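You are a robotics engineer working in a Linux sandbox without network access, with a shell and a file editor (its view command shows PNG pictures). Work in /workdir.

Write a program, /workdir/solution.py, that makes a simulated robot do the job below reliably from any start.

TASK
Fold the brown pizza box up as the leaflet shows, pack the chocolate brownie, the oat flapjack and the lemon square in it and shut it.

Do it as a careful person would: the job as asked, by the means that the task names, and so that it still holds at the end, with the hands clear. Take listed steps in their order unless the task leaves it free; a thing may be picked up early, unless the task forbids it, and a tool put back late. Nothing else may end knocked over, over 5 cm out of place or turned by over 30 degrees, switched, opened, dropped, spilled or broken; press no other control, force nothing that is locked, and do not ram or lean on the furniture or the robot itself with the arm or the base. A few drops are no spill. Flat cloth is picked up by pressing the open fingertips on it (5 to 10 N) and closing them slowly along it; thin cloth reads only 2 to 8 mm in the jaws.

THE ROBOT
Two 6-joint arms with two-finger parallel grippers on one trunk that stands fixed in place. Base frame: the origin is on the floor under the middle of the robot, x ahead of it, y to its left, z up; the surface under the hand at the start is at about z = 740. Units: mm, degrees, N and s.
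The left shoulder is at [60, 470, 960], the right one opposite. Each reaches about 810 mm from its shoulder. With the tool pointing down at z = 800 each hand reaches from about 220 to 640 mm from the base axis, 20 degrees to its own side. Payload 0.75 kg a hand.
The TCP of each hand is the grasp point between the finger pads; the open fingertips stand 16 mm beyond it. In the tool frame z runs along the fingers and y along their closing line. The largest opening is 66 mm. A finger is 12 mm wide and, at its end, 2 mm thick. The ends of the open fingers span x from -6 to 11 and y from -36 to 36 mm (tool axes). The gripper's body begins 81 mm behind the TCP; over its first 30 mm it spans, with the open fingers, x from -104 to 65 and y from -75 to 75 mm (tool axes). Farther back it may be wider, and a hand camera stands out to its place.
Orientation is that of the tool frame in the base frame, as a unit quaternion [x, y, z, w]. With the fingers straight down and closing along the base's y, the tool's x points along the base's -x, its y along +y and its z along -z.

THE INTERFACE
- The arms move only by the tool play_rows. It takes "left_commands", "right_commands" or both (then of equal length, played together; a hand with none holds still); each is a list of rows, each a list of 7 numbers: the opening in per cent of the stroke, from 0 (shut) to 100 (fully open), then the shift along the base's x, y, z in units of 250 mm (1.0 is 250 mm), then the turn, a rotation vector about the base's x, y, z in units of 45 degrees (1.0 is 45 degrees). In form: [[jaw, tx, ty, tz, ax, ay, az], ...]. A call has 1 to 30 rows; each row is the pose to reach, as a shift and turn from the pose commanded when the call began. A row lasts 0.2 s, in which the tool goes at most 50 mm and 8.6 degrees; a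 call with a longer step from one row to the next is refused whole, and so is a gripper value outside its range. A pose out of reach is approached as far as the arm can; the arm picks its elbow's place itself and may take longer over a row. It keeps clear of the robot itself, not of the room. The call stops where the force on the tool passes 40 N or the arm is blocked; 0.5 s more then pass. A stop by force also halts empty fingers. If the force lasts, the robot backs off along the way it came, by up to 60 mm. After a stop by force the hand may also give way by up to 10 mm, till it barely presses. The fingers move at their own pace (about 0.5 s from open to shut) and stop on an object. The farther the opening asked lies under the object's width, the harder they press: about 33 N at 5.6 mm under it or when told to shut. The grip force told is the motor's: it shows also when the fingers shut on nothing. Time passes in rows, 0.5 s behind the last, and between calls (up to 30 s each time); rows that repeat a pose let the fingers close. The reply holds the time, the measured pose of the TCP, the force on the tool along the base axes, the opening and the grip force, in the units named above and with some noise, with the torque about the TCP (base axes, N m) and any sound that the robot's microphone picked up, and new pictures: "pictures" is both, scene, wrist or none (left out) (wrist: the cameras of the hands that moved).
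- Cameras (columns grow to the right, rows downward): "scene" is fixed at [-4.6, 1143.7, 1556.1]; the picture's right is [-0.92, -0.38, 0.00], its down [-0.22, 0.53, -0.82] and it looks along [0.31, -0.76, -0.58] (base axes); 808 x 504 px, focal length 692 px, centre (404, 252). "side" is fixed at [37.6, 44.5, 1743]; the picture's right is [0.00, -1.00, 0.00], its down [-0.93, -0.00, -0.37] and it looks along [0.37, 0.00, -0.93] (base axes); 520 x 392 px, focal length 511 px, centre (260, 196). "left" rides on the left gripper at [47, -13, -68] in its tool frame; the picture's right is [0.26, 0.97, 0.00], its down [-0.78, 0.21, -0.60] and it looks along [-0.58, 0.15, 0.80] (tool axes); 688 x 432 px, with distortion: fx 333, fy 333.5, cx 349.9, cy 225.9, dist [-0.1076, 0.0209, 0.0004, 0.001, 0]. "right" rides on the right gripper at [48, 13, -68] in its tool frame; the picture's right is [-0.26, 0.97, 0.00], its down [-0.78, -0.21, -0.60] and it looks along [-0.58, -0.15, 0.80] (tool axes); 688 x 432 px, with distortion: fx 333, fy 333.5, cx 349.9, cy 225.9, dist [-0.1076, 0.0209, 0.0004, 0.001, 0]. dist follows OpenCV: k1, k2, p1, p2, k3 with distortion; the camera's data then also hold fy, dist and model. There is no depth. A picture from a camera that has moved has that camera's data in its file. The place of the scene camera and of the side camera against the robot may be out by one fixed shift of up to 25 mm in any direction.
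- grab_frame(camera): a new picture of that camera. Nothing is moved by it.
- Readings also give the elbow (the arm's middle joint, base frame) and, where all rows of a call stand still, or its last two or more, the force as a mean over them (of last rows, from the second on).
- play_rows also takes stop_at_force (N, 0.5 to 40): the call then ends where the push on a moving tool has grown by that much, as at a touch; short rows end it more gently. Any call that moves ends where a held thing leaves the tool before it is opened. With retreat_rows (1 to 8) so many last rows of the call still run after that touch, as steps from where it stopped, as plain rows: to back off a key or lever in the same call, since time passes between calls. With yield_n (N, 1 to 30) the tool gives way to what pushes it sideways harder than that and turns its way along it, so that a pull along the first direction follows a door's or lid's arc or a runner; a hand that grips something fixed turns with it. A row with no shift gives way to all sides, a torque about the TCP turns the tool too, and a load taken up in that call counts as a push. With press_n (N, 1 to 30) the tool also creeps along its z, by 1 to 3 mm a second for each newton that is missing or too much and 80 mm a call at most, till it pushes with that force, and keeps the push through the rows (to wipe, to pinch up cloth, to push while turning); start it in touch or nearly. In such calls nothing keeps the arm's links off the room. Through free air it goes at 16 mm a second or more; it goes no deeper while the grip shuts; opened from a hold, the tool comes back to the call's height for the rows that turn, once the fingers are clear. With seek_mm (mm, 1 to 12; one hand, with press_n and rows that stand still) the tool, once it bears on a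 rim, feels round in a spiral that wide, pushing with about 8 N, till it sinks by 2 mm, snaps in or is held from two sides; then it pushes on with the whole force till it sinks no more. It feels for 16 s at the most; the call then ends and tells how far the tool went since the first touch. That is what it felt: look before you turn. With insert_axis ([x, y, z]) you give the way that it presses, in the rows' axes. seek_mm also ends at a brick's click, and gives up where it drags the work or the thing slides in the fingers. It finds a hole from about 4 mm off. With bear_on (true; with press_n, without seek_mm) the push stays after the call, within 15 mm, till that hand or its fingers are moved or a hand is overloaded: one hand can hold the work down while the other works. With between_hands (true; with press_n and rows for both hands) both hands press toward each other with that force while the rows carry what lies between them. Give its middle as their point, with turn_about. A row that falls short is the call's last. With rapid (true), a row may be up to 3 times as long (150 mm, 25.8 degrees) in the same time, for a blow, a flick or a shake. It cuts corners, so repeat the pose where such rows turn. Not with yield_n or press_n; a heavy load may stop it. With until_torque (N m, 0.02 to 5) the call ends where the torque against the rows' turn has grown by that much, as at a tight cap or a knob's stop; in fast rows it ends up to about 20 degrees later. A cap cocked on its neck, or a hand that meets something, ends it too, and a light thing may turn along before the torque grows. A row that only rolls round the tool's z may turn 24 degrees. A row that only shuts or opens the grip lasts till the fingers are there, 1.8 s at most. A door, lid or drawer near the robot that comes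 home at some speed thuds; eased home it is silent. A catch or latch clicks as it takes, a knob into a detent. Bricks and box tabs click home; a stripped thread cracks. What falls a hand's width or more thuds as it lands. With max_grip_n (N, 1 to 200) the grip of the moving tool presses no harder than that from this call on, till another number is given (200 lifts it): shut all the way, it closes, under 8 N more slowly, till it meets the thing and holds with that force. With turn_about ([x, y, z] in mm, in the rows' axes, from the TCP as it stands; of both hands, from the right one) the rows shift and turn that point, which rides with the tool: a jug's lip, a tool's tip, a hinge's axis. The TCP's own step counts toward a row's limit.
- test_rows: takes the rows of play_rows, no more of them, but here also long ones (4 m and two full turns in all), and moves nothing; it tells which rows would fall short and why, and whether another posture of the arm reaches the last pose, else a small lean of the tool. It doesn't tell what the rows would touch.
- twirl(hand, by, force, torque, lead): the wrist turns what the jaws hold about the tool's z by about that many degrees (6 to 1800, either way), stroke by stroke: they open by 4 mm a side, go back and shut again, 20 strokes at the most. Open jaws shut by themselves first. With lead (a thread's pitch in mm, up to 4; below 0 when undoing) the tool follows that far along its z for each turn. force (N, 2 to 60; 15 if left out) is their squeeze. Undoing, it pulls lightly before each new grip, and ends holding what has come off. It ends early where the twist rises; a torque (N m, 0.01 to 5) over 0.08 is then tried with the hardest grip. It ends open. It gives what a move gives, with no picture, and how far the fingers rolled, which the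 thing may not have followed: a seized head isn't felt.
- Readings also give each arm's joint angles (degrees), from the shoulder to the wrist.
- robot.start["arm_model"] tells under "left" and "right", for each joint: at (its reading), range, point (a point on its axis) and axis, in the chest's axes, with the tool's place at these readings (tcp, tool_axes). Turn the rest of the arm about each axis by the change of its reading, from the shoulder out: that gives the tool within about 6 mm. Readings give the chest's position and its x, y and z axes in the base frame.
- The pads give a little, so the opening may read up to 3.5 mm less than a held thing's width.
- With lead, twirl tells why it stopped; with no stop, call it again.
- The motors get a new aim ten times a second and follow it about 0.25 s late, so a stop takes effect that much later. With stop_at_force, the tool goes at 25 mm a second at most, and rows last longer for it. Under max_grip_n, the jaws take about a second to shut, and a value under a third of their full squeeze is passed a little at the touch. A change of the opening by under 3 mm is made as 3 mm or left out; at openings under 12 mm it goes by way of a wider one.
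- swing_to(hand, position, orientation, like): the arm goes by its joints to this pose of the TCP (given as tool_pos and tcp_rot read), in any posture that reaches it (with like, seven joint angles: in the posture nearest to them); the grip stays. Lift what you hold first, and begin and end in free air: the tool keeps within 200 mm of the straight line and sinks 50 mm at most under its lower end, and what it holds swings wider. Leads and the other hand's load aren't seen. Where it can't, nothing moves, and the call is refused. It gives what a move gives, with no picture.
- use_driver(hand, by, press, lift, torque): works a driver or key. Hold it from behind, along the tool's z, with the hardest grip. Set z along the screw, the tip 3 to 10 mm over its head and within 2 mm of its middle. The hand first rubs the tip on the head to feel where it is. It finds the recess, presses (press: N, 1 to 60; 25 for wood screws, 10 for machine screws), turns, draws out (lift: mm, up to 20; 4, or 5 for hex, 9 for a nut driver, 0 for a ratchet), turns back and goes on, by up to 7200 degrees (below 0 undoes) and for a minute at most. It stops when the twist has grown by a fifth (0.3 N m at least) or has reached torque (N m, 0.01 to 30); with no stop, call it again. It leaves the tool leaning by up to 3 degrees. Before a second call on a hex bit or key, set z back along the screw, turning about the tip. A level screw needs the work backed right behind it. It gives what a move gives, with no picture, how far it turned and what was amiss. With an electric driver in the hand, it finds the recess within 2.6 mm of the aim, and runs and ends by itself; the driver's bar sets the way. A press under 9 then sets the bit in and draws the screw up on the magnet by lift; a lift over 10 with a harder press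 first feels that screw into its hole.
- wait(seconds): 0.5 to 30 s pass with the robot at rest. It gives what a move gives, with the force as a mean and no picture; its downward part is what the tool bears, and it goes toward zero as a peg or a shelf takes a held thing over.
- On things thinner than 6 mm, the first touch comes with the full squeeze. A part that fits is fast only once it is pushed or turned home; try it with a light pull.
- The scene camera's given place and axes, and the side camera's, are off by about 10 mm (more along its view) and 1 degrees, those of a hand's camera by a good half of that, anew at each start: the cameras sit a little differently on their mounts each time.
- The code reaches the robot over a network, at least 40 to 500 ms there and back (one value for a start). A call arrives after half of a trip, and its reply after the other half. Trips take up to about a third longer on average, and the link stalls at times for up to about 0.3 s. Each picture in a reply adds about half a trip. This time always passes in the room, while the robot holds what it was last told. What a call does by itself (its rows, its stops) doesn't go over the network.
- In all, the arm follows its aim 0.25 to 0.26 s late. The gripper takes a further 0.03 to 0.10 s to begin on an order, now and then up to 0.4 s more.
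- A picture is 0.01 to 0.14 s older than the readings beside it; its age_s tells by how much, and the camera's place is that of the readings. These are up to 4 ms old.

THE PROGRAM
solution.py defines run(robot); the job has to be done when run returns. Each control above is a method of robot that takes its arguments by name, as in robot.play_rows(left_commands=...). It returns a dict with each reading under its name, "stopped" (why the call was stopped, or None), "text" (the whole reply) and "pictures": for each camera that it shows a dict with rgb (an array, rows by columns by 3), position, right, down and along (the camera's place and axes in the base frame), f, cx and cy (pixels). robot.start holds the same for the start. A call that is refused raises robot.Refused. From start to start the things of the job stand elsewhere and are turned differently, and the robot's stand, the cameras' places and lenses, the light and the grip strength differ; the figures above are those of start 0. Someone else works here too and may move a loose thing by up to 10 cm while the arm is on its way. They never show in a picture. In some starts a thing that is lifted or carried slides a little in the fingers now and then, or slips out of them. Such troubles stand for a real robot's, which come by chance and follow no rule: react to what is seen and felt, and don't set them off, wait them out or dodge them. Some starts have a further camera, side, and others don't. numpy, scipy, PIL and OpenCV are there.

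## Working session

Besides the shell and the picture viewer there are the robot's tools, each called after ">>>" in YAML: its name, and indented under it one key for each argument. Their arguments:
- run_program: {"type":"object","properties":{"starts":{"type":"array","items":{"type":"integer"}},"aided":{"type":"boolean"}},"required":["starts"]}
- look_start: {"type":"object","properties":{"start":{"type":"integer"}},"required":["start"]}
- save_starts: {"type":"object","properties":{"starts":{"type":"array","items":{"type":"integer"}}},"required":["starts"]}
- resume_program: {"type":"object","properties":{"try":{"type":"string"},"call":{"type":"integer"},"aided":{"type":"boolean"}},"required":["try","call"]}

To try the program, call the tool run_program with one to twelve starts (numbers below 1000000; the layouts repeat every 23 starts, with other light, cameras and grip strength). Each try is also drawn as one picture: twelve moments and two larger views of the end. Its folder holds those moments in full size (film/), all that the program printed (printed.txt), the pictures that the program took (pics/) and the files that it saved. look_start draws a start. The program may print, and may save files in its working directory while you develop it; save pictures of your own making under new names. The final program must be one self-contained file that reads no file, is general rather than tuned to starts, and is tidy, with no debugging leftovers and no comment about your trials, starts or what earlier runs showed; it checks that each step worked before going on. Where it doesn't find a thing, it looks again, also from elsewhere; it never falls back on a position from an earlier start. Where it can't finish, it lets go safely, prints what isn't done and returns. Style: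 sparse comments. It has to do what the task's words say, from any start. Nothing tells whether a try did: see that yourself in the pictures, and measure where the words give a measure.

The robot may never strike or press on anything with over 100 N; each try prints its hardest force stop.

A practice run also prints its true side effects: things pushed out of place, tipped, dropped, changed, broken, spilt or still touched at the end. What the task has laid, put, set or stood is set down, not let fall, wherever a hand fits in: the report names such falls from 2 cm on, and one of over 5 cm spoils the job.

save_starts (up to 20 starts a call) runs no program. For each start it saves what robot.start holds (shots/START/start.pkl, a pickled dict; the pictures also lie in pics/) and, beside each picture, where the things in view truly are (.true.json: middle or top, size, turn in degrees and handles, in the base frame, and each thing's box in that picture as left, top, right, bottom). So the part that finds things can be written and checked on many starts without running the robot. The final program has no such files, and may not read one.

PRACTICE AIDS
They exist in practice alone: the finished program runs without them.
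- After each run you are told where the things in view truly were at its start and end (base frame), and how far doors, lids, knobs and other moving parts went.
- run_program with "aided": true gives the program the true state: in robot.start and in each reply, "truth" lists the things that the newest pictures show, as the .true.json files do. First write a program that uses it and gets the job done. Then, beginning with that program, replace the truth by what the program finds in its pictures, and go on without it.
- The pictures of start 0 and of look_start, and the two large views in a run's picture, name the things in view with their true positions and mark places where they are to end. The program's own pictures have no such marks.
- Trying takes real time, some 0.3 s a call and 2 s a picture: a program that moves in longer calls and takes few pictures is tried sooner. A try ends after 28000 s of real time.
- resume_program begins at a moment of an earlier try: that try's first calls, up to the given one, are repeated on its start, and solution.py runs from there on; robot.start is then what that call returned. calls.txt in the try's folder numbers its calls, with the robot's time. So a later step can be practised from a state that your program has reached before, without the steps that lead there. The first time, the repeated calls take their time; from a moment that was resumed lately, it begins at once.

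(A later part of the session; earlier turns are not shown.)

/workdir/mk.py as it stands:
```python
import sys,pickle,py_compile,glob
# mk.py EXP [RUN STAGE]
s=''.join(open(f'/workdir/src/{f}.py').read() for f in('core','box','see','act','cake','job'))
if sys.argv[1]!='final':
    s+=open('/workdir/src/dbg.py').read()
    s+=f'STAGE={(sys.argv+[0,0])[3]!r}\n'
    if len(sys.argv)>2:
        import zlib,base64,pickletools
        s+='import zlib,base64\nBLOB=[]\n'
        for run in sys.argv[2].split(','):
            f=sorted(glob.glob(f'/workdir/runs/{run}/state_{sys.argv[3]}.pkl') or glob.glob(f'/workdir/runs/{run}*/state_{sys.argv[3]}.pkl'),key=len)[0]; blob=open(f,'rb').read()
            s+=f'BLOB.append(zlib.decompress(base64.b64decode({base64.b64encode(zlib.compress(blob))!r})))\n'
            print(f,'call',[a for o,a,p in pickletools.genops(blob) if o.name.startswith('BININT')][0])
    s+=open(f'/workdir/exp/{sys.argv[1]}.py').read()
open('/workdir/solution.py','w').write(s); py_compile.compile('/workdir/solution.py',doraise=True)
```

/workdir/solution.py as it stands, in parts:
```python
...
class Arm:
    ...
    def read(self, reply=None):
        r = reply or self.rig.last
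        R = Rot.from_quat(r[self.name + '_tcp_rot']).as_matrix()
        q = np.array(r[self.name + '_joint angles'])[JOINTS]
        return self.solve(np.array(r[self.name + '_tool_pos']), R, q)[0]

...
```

```bash
cd /workdir && python3 mk.py final && wc solution.py && python3 -c "import ast;ast.parse(open('solution.py').read())" && grep -n "truth\|print(\|open(\|pickle\|imwrite" solution.py; free -m; ls
```

```text
 1808 12008 89368 solution.py
416:    def footprint(self):
1337:                print(f'{trouble}; trying again')
1350:        points, wish = self.box.footprint(), vec(*wish)
1361:        points = self.box.footprint()
1805:            print(f'Stopped: {trouble}. Not done: {", ".join(list(steps)[i:])}.')
1808:    print('The box is folded, packed and shut.')
               total        used        free      shared  buff/cache   available
Mem:            3984         358        3649          13         201        3626
Swap:              0           0           0
__pycache__
d.sh
dev
exp
mk.py
pics
runs
shots
solution.py
src
src_bak11
src_bak12
src_bak13
start0
tmp
```

```bash
cd /workdir && sed -n 1,620p solution.py
```

```text
import re
from collections import namedtuple
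from contextlib import suppress
from functools import cache
from itertools import combinations, product

import numpy as np
import cv2
from scipy.optimize import least_squares, minimize
from scipy.spatial.transform import Rotation as Rot

X, Y, Z = np.eye(3)
ORIGIN = np.zeros(3)
TABLE = 740.0
JOINTS = [0, 1, 3, 4, 5, 6]
STIFF = np.array([1.2, 4.6, 6.0, 1.2, 2.0, 0.5])


class Trouble(Exception):
    pass


class OutOfReach(Trouble):
    pass


class Stopped(Trouble):
    pass


def vec(*a):
    return np.array(a, float)


def unit(v):
    return np.asarray(v, float) / np.linalg.norm(v)


def spin(w):
    return cv2.Rodrigues(np.radians(np.asarray(w, float)))[0]


def turn(axis, deg):
    return spin(unit(axis) * deg)


def rotvec(R):
    return Rot.from_matrix(R).as_rotvec(degrees=True)


def frame(z, y):
    z = unit(z)
    y = unit(y - z * (y @ z))
    return np.c_[np.cross(y, z), y, z]


class Arm:
    def __init__(self, rig, name):
        self.rig, self.name = rig, name
        start = rig.robot.start
        m = start['arm_model'][name]
        chest = vec(0, 0, round(start['chest position'][2], -1))
        self.q0 = np.array(m['at'])[JOINTS]
        self.range = np.array(m['range'])[JOINTS]
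        self.points = np.array(m['point'])[JOINTS] + chest
        self.axes = np.array([unit(a) for a in np.array(m['axis'])[JOINTS]])
        self.p0 = np.array(m['tcp']) + chest
        self.R0 = Rot.from_matrix(np.array(m['tool_axes']).T).as_matrix()
        R = Rot.from_quat(start[name + '_tcp_rot']).as_matrix()
        eye, axes = camera_pose(start['pictures'][name])
        self.mount = (eye - start[name + '_tool_pos']) @ R, R.T @ axes
        self.error, self.gains = np.zeros(15), np.ones(3)
        self.jaw, self.laden, self.adrift = 66.0, False, True
        self.slip = np.zeros(6)
        self.push = np.zeros(3)
        self.cmd = self.q = None

    @property
    def offset(self):
        return self.error[:6]

    @property
    def shift(self):
        return self.error[6:9]

    def camera(self, q, error):
        """The camera's true pose, given the errors of the joints, of the shoulder's place and of the camera's mount."""
        p, R, _, _ = self.chain(q + error[:6])
        return p + error[6:9] + R @ (self.mount[0] + error[9:12]), R @ spin(error[12:]) @ self.mount[1]

    def chain(self, q):
        R, t = np.eye(3), np.zeros(3)
        P, A = np.zeros((6, 3)), np.zeros((6, 3))
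        for i in range(6):
            P[i], A[i] = R @ self.points[i] + t, R @ self.axes[i]
            Q = spin(A[i] * (q[i] - self.q0[i]))
            R, t = Q @ R, Q @ (t - P[i]) + P[i]
        return R @ self.p0 + t, R @ self.R0, P, A

    def solve(self, p, R, q):
        q = np.array(q, float)
        for _ in range(30):
            p1, R1, P, A = self.chain(q)
            e = np.r_[p - p1, 3.5 * rotvec(R @ R1.T)]
            if np.abs(e).max() < 0.02:
                break
            J = np.r_[np.cross(A, p1 - P).T * np.pi / 180, 3.5 * A.T]
            d = J.T @ np.linalg.solve(J @ J.T + 0.002 * np.eye(6), e)
            q = np.clip(q + d * min(1, 25 / np.abs(d).max()), *self.range.T)
        return q, np.linalg.norm(e)

    def read(self, reply=None):
        r = reply or self.rig.last
        R = Rot.from_quat(r[self.name + '_tcp_rot']).as_matrix()
        q = np.array(r[self.name + '_joint angles'])[JOINTS]
        return self.solve(np.array(r[self.name + '_tool_pos']), R, q)[0]

    def pose(self):
        p, R, _, _ = self.chain(self.read() + self.offset)
        return p + self.shift, R

    def at(self, point):
        p, R = self.pose()
        return p + R @ point

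    def width(self):
        return self.rig.last[self.name + '_grip_width']

    def force(self):
        return np.array(self.rig.last[self.name + '_force'])

    def squeeze(self):
        return self.rig.last[self.name + '_grasp_force']

    def lead(self, q, slip, push):
        """How far the motors' aims must lie beyond the joints, against weight, friction and a push."""
        p, R, P, A = self.chain(q)
        mass = p - 110 * R[:, 2]
        sag = np.zeros(6)
        sag[1] = (np.cross(A[1], mass - P[1])[2] + np.cross(A[1], P[2] - P[1])[2]) / 800
        sag[2] = np.cross(A[2], mass - P[2])[2] / 600
        friction = vec(0.14, 0.05 + 0.75 * abs(sag[1]), 0.37, 0.2, 0.2, 0.17)
        return sag + friction * slip + self.strain(q, push)

    def strain(self, q, push):
        p, R, P, A = self.chain(q)
        return np.cross(A, p + 16 * R[:, 2] - P) @ push / 1000 / STIFF

    def swing(self, p, R, height=None):
        """Makes this the commanded pose, which after a stop is known only roughly: it is where the hand was before it sagged."""
        try:
            reply = self.rig.note(self.rig.robot.swing_to(hand=self.name, position=list(p), orientation=list(Rot.from_matrix(R).as_quat()),
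                                                          like=list(self.rig.last[self.name + '_joint angles'])))
            self.cmd, self.adrift = (p, R), bool(reply['stopped'])
        except self.rig.robot.Refused:
            p, R, _, _ = self.chain(self.read())
            self.cmd, self.adrift = (vec(*p[:2], height or p[2]), R), True

    def sync(self):
        if self.adrift or np.linalg.norm(self.pose()[0] - self.aim()[0]) > 12:
            p, R, _, _ = self.chain(self.read())
            self.swing(p + 8 * Z, R)
            self.q, self.slip, self.push = self.read() + self.offset, np.zeros(6), np.zeros(3)

    def aim(self, point=ORIGIN):
        p, R, _, _ = self.chain(self.q)
        return p + self.shift + R @ point, R

    def spans(self, p, R, spare=0):
        return np.linalg.norm(p - self.shift - 200 * R[:, 2] - self.points[1]) < 603 - spare

    def posture(self, p, R):
        """The joints for a pose, with the elbow up and the wrist not flipped; None if there are none."""
        if not self.spans(p, R):
            return None
        p = p - self.shift
        d = p - 200 * R[:, 2] - self.points[1]
        q = vec(self.axes[0, 2] * np.degrees(np.arctan2(d[1], d[0])), 20, 70, 0, 70, 0)
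        S = self.chain(q)[1].T @ R
        q[5] = np.sign(self.axes[5] @ self.R0[:, 2]) * np.degrees(np.arctan2(S[1, 0] - S[0, 1], S[0, 0] + S[1, 1]))
        q, miss = self.solve(p, R, q)
        return q if miss < 0.5 and q[4] > 0 else None

    def ease(self, poses):
        """The least room, in degrees, that the joints have along these poses; below 0 if the arm can't follow."""
        q = self.posture(*poses[0][:2])
        if q is None:
            return -1
        room = 90
        for p, R, *_ in poses:
            q1, miss = self.solve(p - self.shift, R, q)
            if miss > 0.5 or not self.spans(p, R) or np.abs(q1 - q).max() > 70:
                return -1
            q = q1
            room = min(room, *(q - self.range[:, 0] - 3), *(self.range[:, 1] - q - 3), 2 * q[4] - 16)
        return room

    def go(self, p, R, point=ORIGIN, jaw=None, **options):
        """Goes by the joints, through free air."""
        self.sync()
        q = self.posture(p - R @ point, R)
        if q is None:
            raise OutOfReach(f'the {self.name} hand cannot reach {p.round()}')
        n = int(np.abs((q - self.q) / (4, 4, 5, 7, 6, 7.5)).max()) + 2
        steps = [(self.q + (q - self.q) * t, ORIGIN, self.jaw if jaw is None else jaw) for t in np.arange(1, n + 1) / n]
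        return self.follow(steps, **options)

    def move(self, *goals, speed=35.0, rate=7.0, point=ORIGIN, push=ORIGIN, jaw=None, rest=0, **options):
        """Takes a point of the tool along true poses (p, R[, push[, jaw]]); speed and rate count per row."""
        (p, R), f, q = self.aim(point), self.push, self.q
        jaw = self.jaw if jaw is None else jaw
        steps = []
        for goal in goals:
            p1, R1 = goal[0], R if goal[1] is None else goal[1]
            f1 = goal[2] if len(goal) > 2 else push
            j0, jaw = jaw, goal[3] if len(goal) > 3 else jaw
            w = rotvec(R1 @ R.T)
            n = int(np.ceil(max(1e-3, np.linalg.norm(p1 - p) / speed, np.linalg.norm(w) / rate, np.linalg.norm(f1 - f) / 3)))
            for t in np.arange(1, n + 1) / n:
                Rt = spin(w * t) @ R
                q, miss = self.solve(p + (p1 - p) * t - Rt @ point - self.shift, Rt, q)
                if miss > 2:
                    raise OutOfReach(f'the {self.name} hand cannot reach {p1.round()}')
                steps.append((q, f + (f1 - f) * t, j0 + (jaw - j0) * t))
            p, R, f = p1, R1, f1
        return self.follow(steps + steps[-1:] * rest, **options)

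    def follow(self, steps, **options):
        poses = []
        for q, push, jaw in steps:
            self.slip = np.clip(self.slip + (q - self.q + self.strain(q, push - self.push)) / 0.15, -1, 1)
            self.q, self.push = q, push
            poses.append((*self.chain(q - self.offset + self.lead(q, self.slip, self.push))[:2], jaw))
        return self.play(poses, **options)

    def play(self, poses, pictures='none', **options):
        p, R = self.cmd
        rows = []
        for p1, R1, jaw in poses:
            w = rotvec(R1 @ R.T)
            n = int(np.ceil(max(1e-3, np.linalg.norm(p1 - p) / 49, np.linalg.norm(w) / 8.4)))
            rows += [(p + (p1 - p) * k / n, spin(w * k / n) @ R, jaw) for k in range(1, n + 1)]
            p, R = p1, R1
        while rows:
            p, R = self.cmd
            part = rows[:30]
            commands = [[float(np.clip(j / 0.66, 0, 100)), *((a - p) / 250), *(rotvec(B @ R.T) / 45)] for a, B, j in part]
            reply = self.rig.note(self.rig.robot.play_rows(
                **{self.name + '_commands': commands}, pictures=pictures if len(rows) <= 30 else 'none', **options))
            self.cmd, self.jaw, stop = part[-1][:2], part[-1][2], reply['stopped']
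            if stop:
                self.adrift = True
                self.other().restore()
            if stop and 'left the tool' in stop and not self.laden:
                rows = rows[int(re.search(r'row (\d+)', stop)[1]) - 1:]
                self.swing(*rows[0][:2], (self.chain(self.q - self.offset)[0] + rows[0][0] - rows[-1][0])[2])
                return self.play(rows, pictures, **options)
            short = [v for k, v in reply.items() if 'out of reach' in k]
            if stop or short:
                self.cmd, self.q, self.push, self.adrift = self.chain(self.read())[:2], self.read() + self.offset, ORIGIN, True
                raise (Stopped if stop else OutOfReach)(f'the {self.name} hand was stopped: {stop or short[0]}')
            rows = rows[30:]
        return reply

    def facing(self, p, toward=0, aside=0, roll=0):
        """The tool at p, tipped toward its shoulder and aside; at no roll the camera is on the shoulder's side."""
        out = unit((p - self.points[1]) * (1, 1, 0))
        across = np.cross(Z, out)
        return spin(aside * out - toward * across) @ frame(-Z, across) @ turn(Z, roll)

    def snap(self):
        self.sync()
        reply = self.grip(66, rows=1, pictures='wrist')
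        return self.read(), reply['pictures'][self.name]

    def view(self, shot=None):
        q, picture = shot or self.snap()
        return View(picture, *self.camera(q, self.error), self.gains, self.name)

    def gaze(self, target, R, height):
        """Brings the camera to where the target shows between the fingers, or as near to there as the arm gets."""
        ray = R @ self.mount[1] @ vec(0, -0.25, 1)
        ideal = target + ray * height / min(ray[2], -0.6) - R @ self.mount[0]
        ideal[2] = max(ideal[2], TABLE + height - 90)
        home = vec(380, 0.55 * self.points[1][1], ideal[2])
        for t in np.arange(0, 1.01, 0.1):
            p = ideal + t * (home - ideal)
            p[0] = np.clip(p[0], 310, 570)
            if self.ease([(p, R)]) > 0:
                self.go(p, R, jaw=66)
                return True
        return False

    def park(self):
        p = vec(340, 0.8 * self.points[1][1], TABLE + 280)
        self.go(p, self.facing(p), jaw=66)

    def other(self):
        return self.rig.left if self is self.rig.right else self.rig.right

    def restore(self):
        """A stop makes both hands' commanded poses the measured ones; this takes up the former one again."""
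        aim, self.cmd, self.adrift = self.cmd, self.chain(self.read())[:2], True
        self.play([(*aim, self.jaw)])

    def grip(self, jaw, rows=2, **options):
        return self.play([(*self.cmd, jaw)] * rows, **options)


class Rig:
    def __init__(self, robot):
        self.robot, self.last, self.clicks = robot, robot.start, 0
        self.arms = self.left, self.right = Arm(self, 'left'), Arm(self, 'right')

    def note(self, reply):
        if 'left_tool_pos' in reply:
            self.last = reply
        self.clicks += sum(line.count('click') for line in reply['text'].splitlines() if line.startswith('heard'))
        return reply

    def wait(self, seconds):
        self.note(self.robot.wait(seconds=seconds))


CARD = 3.0
SIDES = 'left side', 'right side'
WINGS = 'left wing', 'right wing'
EARS = 'left front ear', 'left back ear', 'right back ear', 'right front ear'


def blank():
    """Each panel's parent, a point of its crease, its outward direction and its outline, all as the blank lies flat."""
    def both(half):
        return half + [(-x, y) for x, y in half[::-1]]

    parts = {
        'base': (None, (0, 0), (0, 0), both([(84, -89), (84, 89)])),
        'front': ('base', (0, -89), (0, -1), both([(84.3, -137), (84.3, -89)])),
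        'top': ('front', (0, -137), (0, -1), both([(81, -144), (81, -137)])),
        'inner': ('top', (0, -144), (0, -1), both([(78, -190.8), (81, -144)])),
        'back': ('base', (0, 89), (0, 1), both([(84, 89), (84, 137)])),
        'lid': ('back', (0, 137), (0, 1), both([(80, 137), (80, 305)])),
        'flap': ('lid', (0, 305), (0, 1), both([(74.3, 305), (63, 344)])),
    }
    for name, s in (('left', -1), ('right', 1)):
        for part, parent, hinge, out, line in (
                (' side', 'base', (84, 0), (1, 0), [(84, -85.7), (132, -85.7), (132, 85.7), (84, 85.7)]),
                (' tab', 'inner', (46, -190.8), (0, -1), [(30, -193.7), (62, -193.7), (62, -190.8), (30, -190.8)]),
                (' front ear', name + ' side', (108, -85.7), (0, -1), [(87, -145.5), (120, -145.5), (130, -127.5), (130, -85.7), (87, -85.7)]),
                (' back ear', name + ' side', (108, 85.7), (0, 1), [(87, 85.7), (130, 85.7), (130, 119.5), (120.3, 140), (87, 140)]),
                (' wing', 'lid', (80, 221), (1, 0), [(80, 141), (93, 147.4), (106.2, 160.8), (114.2, 175), (119.2, 185.5), (119.2, 282), (80, 297)])):
            parts[name + part] = parent, (s * hinge[0], hinge[1]), (s * out[0], out[1]), [(s * x, y) for x, y in line[::s]]
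    return {name: Panel(*part) for name, part in parts.items()}


class Panel:
    def __init__(self, parent, hinge, out, outline):
        self.parent, self.hinge, self.out = parent, vec(*hinge, CARD / 2), vec(*out, 0)
        a = np.array([(*p, 0) for p in outline], float)
        b = np.roll(a, -1, 0)
        sides = np.array([unit(n) for n in np.cross(b - a, Z)])
        self.corners = np.r_[a, a + CARD * Z]
        self.normals, self.levels = np.r_[sides, [Z, -Z]], np.r_[(sides * a).sum(1), CARD, 0]
        # Points along the edges, each with the normals of the cut side and of the face that meet there.
        rim = [(p + t * (q - p) + CARD * Z * (face > 0), n, face * Z) for p, q, n in zip(a, b, sides) for face in (1, -1)
               for count in [int(np.linalg.norm(q - p) / 5)] for t in (np.arange(count) + 0.5) / max(count, 1)]
        self.rim, self.cut, self.face = np.transpose(rim, (1, 0, 2))


PANELS = blank()


class Box:
    def __init__(self, x, y, yaw, angle=None):
        self.x, self.y, self.yaw = x, y, yaw
        self.angle = dict(angle or dict.fromkeys(PANELS, 0.0))

    @property
    def R(self):
        return turn(Z, self.yaw)

    @property
    def closure(self):
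        """The lid's angle from the table; 180 is shut."""
        return self.angle['back'] + self.angle['lid']

    def __call__(self, *p):
        return vec(self.x, self.y, TABLE) + self.R @ vec(*p)

    def local(self, p):
        return (p - self(0, 0, 0)) @ self.R

    def bent(self, angles):
        return Box(self.x, self.y, self.yaw, {**self.angle, **angles})

    def moved(self, x, y, yaw):
        return Box(x, y, yaw, self.angle)

    def frames(self):
        out = {'base': (self.R, self(0, 0, 0))}
        for name, panel in PANELS.items():
            if panel.parent:
                R, t = out[panel.parent]
                Q = turn(np.cross(panel.out, Z), self.angle[name])
                out[name] = R @ Q, t + R @ (panel.hinge - Q @ panel.hinge)
        return out

    def on(self, name, p):
        """Where a point of a panel is, given as the blank lies flat."""
        R, t = self.frames()[name]
        return R @ p + t

    def corners(self):
        return [PANELS[name].corners @ R.T + t for name, (R, t) in self.frames().items()]

    def footprint(self):
        """Points of the edges that are near the table, in the box's own axes."""
        points = np.concatenate([self.local(PANELS[name].rim[::3] @ R.T + t) for name, (R, t) in self.frames().items()])
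        return points[points[:, 2] < 35]

    def cast(self, eye, points):
        """How far along the rays from the eye to the points each panel is met; 1 is at the point."""
        depths = []
        for name, (R, t) in self.frames().items():
            panel = PANELS[name]
            slope = (points - eye) @ R @ panel.normals.T
            reach = (panel.levels - panel.normals @ ((eye - t) @ R)) / np.where(abs(slope) < 1e-9, 1e-9, slope)
            enter, leave = np.where(slope <= -1e-9, reach, 0).max(1), np.where(slope > -1e-9, reach, 9).min(1)
            depths.append(np.where(enter < leave, enter, np.inf))
        return np.array(depths)

    def contour(self, eye):
        """The edges that show from the eye: points, outward normals, panels, widths of the cut side, and whether no card is behind."""
        found = []
        for i, (name, (R, t)) in enumerate(self.frames().items()):
            panel = PANELS[name]
            ray = panel.rim - (eye - t) @ R
            a, b = (ray * panel.cut).sum(1)[:, None], (ray * panel.face).sum(1)[:, None]
            normal = (abs(b) * panel.cut + abs(a) * panel.face) / np.hypot(a, b)
            cut = CARD * (a < 0) * abs(a) / np.hypot(a, b)
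            found.append(np.c_[panel.rim @ R.T + t, normal @ R.T, np.full(len(ray), i), cut][a[:, 0] * b[:, 0] < 0])
        found = np.concatenate(found)
        P, N, which, cut = found[:, :3], found[:, 3:6], found[:, 6].astype(int), found[:, 7]
        far = np.linalg.norm(P - eye, axis=1)
        own, near, wide = (self.cast(eye, P + d * N) for d in (-0.3, 1.0, 4.0))
        behind = (np.minimum(near, wide).min(0) - 1) * far
        keep = (own.argmin(0) == which) & (behind > 7)
        return (P - 0.3 * cut[:, None] * N)[keep], N[keep], which[keep], cut[keep], np.isinf(behind[keep])


def carried(name):
    """The numbers of the panels that turn with this one."""
    names = [name]
    for other, panel in PANELS.items():
        if panel.parent in names:
            names.append(other)
    return [list(PANELS).index(n) for n in names]


FINGERS = [[(0, 120), (232, 102), (235, 165), (112, 432), (0, 432)], [(455, 160), (688, 242), (688, 432), (462, 432), (430, 205)]]
BROWN = 0.17


def camera_pose(picture):
    return np.array(picture['position'], float), Rot.from_matrix(np.c_[picture['right'], picture['down'], picture['along']]).as_matrix()


class View:
    """A picture, and where its camera stood; hand names the gripper whose open fingers are in it."""

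    def __init__(self, picture, p, R, gains=(1, 1, 1), hand=None):
        self.p, self.R = p, R
        self.focal, self.centre = vec(picture['f'], picture.get('fy', picture['f'])), vec(picture['cx'], picture['cy'])
        self.dist = picture.get('dist', (0,) * 5)
        self.rgb = cv2.GaussianBlur(picture['rgb'].astype(np.float32), (0, 0), 0.8)
        red, green, blue = cv2.split((self.rgb + 10) * np.float32(gains))
        self.tint, self.redness, self.warmth, self.light = np.log(red / blue), np.log(red / green), red - blue, np.log(green)
        # Overexposed card is warmer than it shows.
        self.tint += 0.1 * np.clip((self.rgb[..., 0] - 245) / 10, 0, 1) * np.clip((245 - self.rgb[..., 2]) / 15, 0, 1)
        self.open = np.ones(red.shape, np.float32)
        for finger in FINGERS if hand else ():
            cv2.fillPoly(self.open, [np.int32([(u if hand == 'left' else 695 - u, v) for u, v in finger])], 0)
        dark = cv2.morphologyEx(np.uint8(self.rgb.max(2) < 0.36 * np.percentile(self.rgb.max(2), 95)), cv2.MORPH_OPEN, np.ones((5, 5)))
        self.clear = self.open * (1 - cv2.dilate(dark, np.ones((7, 7))))

    def project(self, P):
        Q = (P - self.p) @ self.R
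        x, y = (Q[..., i] / np.maximum(Q[..., 2], 1) for i in (0, 1))
        k1, k2, p1, p2, k3 = self.dist
        r = x * x + y * y
        g = 1 + r * (k1 + r * (k2 + r * k3))
        uv = np.stack([x * g + 2 * p1 * x * y + p2 * (r + 2 * x * x), y * g + p1 * (r + 2 * y * y) + 2 * p2 * x * y], -1)
        return np.where((r > 3)[..., None], -9, uv * self.focal + self.centre - 0.5).astype(np.float32)

    def sample(self, P, *layers):
        """The layers' values at a two-dimensional array of points; 0 outside the picture."""
        uv = self.project(P)
        return [cv2.remap(layer, uv, None, cv2.INTER_LINEAR) for layer in layers]

    def edges(self, box, reach):
        """Looks across the box's expected edges for the real ones, up to reach mm away."""
        P, N, which, cut, free = box.contour(self.p)
        uv = self.project(np.array([P, P + N]))
        pixel = 1 / np.clip(np.linalg.norm(uv[1] - uv[0], axis=1), 0.05, 20)
        step = np.maximum(0.7 * pixel, reach / 15)
        offset = step[:, None] * np.arange(-19, 20)
        warmth, tint, light, clear, opened = self.sample(
            P[:, None] + offset[..., None] * N[:, None], self.warmth, self.tint, self.light, self.clear, self.open)

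        def drop(a):
            return a[:, 1:-5] + a[:, 2:-4] - a[:, 4:-2] - a[:, 5:-1]

        outline = drop(warmth) / 60 * (tint[:, :-6] > BROWN) * (tint[:, :-6] - tint[:, 6:] > 0.12) * (np.minimum(clear[:, :-6], clear[:, 6:]) > 0.99)
        inner = abs(drop(light)) / 0.25 * (np.minimum(tint[:, :-6], tint[:, 6:]) > BROWN) * (np.minimum(opened[:, :-6], opened[:, 6:]) > 0.99)
        strength = np.where(free[:, None], outline, inner)
        best = (strength * (abs(offset[:, 3:-3]) < (reach + 0.7 * pixel)[:, None]))[:, 1:-1].argmax(1) + 1
        rows = np.arange(len(P))
        a, b, c = (strength[rows, best + i] for i in (-1, 0, 1))
        miss = offset[rows, best + 3] + step * np.clip(0.5 * (a - c) / np.minimum(a - 2 * b + c, -1e-6), -0.5, 0.5)
        shown = np.where(free, clear[:, 15:24].min(1), opened[:, 15:24].min(1)) > 0.99
        found = (b > 0.5) & (b >= np.maximum(a, c)) & (abs(miss) < reach + pixel)
        return Edges(P, N, which, free, miss, np.hypot(0.6 * pixel, 0.3 + 0.2 * cut), shown, found)


Edges = namedtuple('Edges', 'points normals which free miss noise shown found')


def fit(box, views, creases=(), reaches=(16, 10, 6, 4, 2.5, 2), firm=(0.6, 0.12), slack=(20, 10), skip=()):
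    """Moves the box, the named creases and, as far as firm lets them, the cameras onto the edges in the views.

    Each crease comes with the doubt about its angle. Returns the box, the share of its outline that was met,
    and the information matrix of the unknowns.
    """
    box, count = box.bent({}), 3 + len(creases)
    spread = np.r_[slack[0], slack[0], slack[1], [creases[name] for name in creases], np.tile(np.repeat(firm, 3), len(views))]
    total = np.zeros(len(spread))
    for reach in reaches:
        frames, rows, misses, noises, shown = box.frames(), [], [], [], 0
        for i, view in enumerate(views):
            e = view.edges(box, reach)
            use = e.found & (e.free | (reach < 3)) & ~np.isin(e.which, skip)
            P, N = e.points[use], e.normals[use]
            J = np.zeros((len(P), len(spread)))
            J[:, :2], J[:, 2] = N[:, :2], np.radians(np.cross(P - box(0, 0, 0), N)[:, 2])
            for k, name in enumerate(creases):
                (R, t), panel = frames[name], PANELS[name]
                J[:, 3 + k] = np.radians(np.cross(P - R @ panel.hinge - t, N) @ R @ np.cross(panel.out, Z)) * np.isin(e.which[use], carried(name))
            J[:, count + 6 * i:count + 6 * i + 6] = -np.c_[N, np.radians(np.cross(P - view.p, N))]
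            rows.append(J)
            misses.append(e.miss[use])
            noises.append(e.noise[use] * np.where(e.free[use], 1, 3))
            shown += (e.shown & e.free).sum()
        J, miss, noise = np.concatenate(rows), np.concatenate(misses), np.concatenate(noises)
        x = np.zeros(len(spread))
        for scale in reach / np.arange(1.5, 7):
            width = np.hypot(noise, scale)
            weight = 0.2 / width ** 2 / (1 + ((miss - J @ x) / width) ** 2) ** 2
            H = J.T @ (J * weight[:, None]) + np.diag(spread ** -2.0)
            x = np.linalg.solve(H, J.T @ (weight * miss) - total / spread ** 2)
        total += x
        box.x, box.y, box.yaw = vec(box.x, box.y, box.yaw) + x[:3]
        for name, change in zip(creases, x[3:]):
            box.angle[name] += change
        for view, change in zip(views, x[count:].reshape(-1, 6)):
            view.p, view.R = view.p + change[:3], spin(change[3:]) @ view.R
    met = sum((e.found & e.free & (abs(e.miss) < 3 * e.noise)).sum() for e in (view.edges(box, 3) for view in views))
    return box, met / max(shown, 30), H


def tally(box, views):
    """For each panel, how much of its edges should show and how much of that is found."""
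    edges = [view.edges(box, 1.5) for view in views]
    return [sum(np.bincount(e.which, e.shown * np.where(e.free, 1, 0.6) * (e.found | every), len(PANELS)) for e in edges) for every in (True, False)]


def merit(box, views):
    shown, found = tally(box, views)
    return 1.5 * found.sum() - 0.5 * shown.sum()


def scan(box, views, name, low, high):
    """The box with this crease at the angle that brings out the most edges."""
    angle = box.angle[name]
    return max((box.bent({name: a}) for a in np.arange(low, high + 1, 3.0)), key=lambda b: merit(b, views) - 0.03 * abs(b.angle[name] - angle))


def recognise(guess, views, unsure, lenient=False):
    """The box as the views show it, or None; unsure holds ranges for the creases that may have moved."""
    doubts = {name: 3 + 7 * lenient for name, angle in guess.angle.items() if angle or name in unsure}
    doubts.update({name: 8 for name in EARS if guess.angle[name] < 20 < guess.angle[PANELS[name].parent]})
    box, met, H = fit(guess, views, doubts, reaches=(25, 16, 10, 6, 4, 2.5, 2), skip=[i for name in unsure for i in carried(name)])
    if np.linalg.inv(H).diagonal()[:2].max() > 3 ** 2:
        return None
    if unsure:
        fits = []
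        for shape in (box, *(box.bent({name: pick(span) for name, span in unsure.items()}) for pick in (min, np.mean)))[:len(unsure)]:
            for name in [name for name in PANELS if name in unsure]:
                shape = scan(shape, views, name, *unsure[name])
            fits += [fit(shape, views, {**doubts, **dict.fromkeys(unsure, doubt)}, reaches=reaches)
                     for doubt, reaches in ((20, (16, 10, 6, 4, 2.5, 2)), (4, (4, 2.5, 2)))]
        box, met, _ = max(fits, key=lambda fitted: merit(fitted[0], views))
    return box if met > (0.75 if lenient else 0.85) else None


class Grid:
    """Square cells on a level plane."""

    def __init__(self, centre, half, cell, z=TABLE):
        self.cell, self.low = cell, np.array(centre[:2]) - half
        x, y = (self.low[i] + cell * np.arange(int(2 * np.broadcast_to(half, 2)[i] / cell) + 1) for i in (0, 1))
        self.points = np.dstack([*np.meshgrid(x, y), np.full((len(y), len(x)), z)])

    def cover(self, shapes, eye=None):
        """The cells that convex bodies hide from the eye, or from straight above."""
        mask = np.zeros(self.points.shape[:2], np.uint8)
        for P in shapes:
            if eye is not None:
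                P = eye + (P - eye) * ((eye[2] - self.points[0, 0, 2]) / np.maximum(eye[2] - P[:, 2:], 20))
            cv2.fillConvexPoly(mask, cv2.convexHull(np.int32(8 * (P[:, :2] - self.low) / self.cell)), 1, shift=3)
        return mask
```

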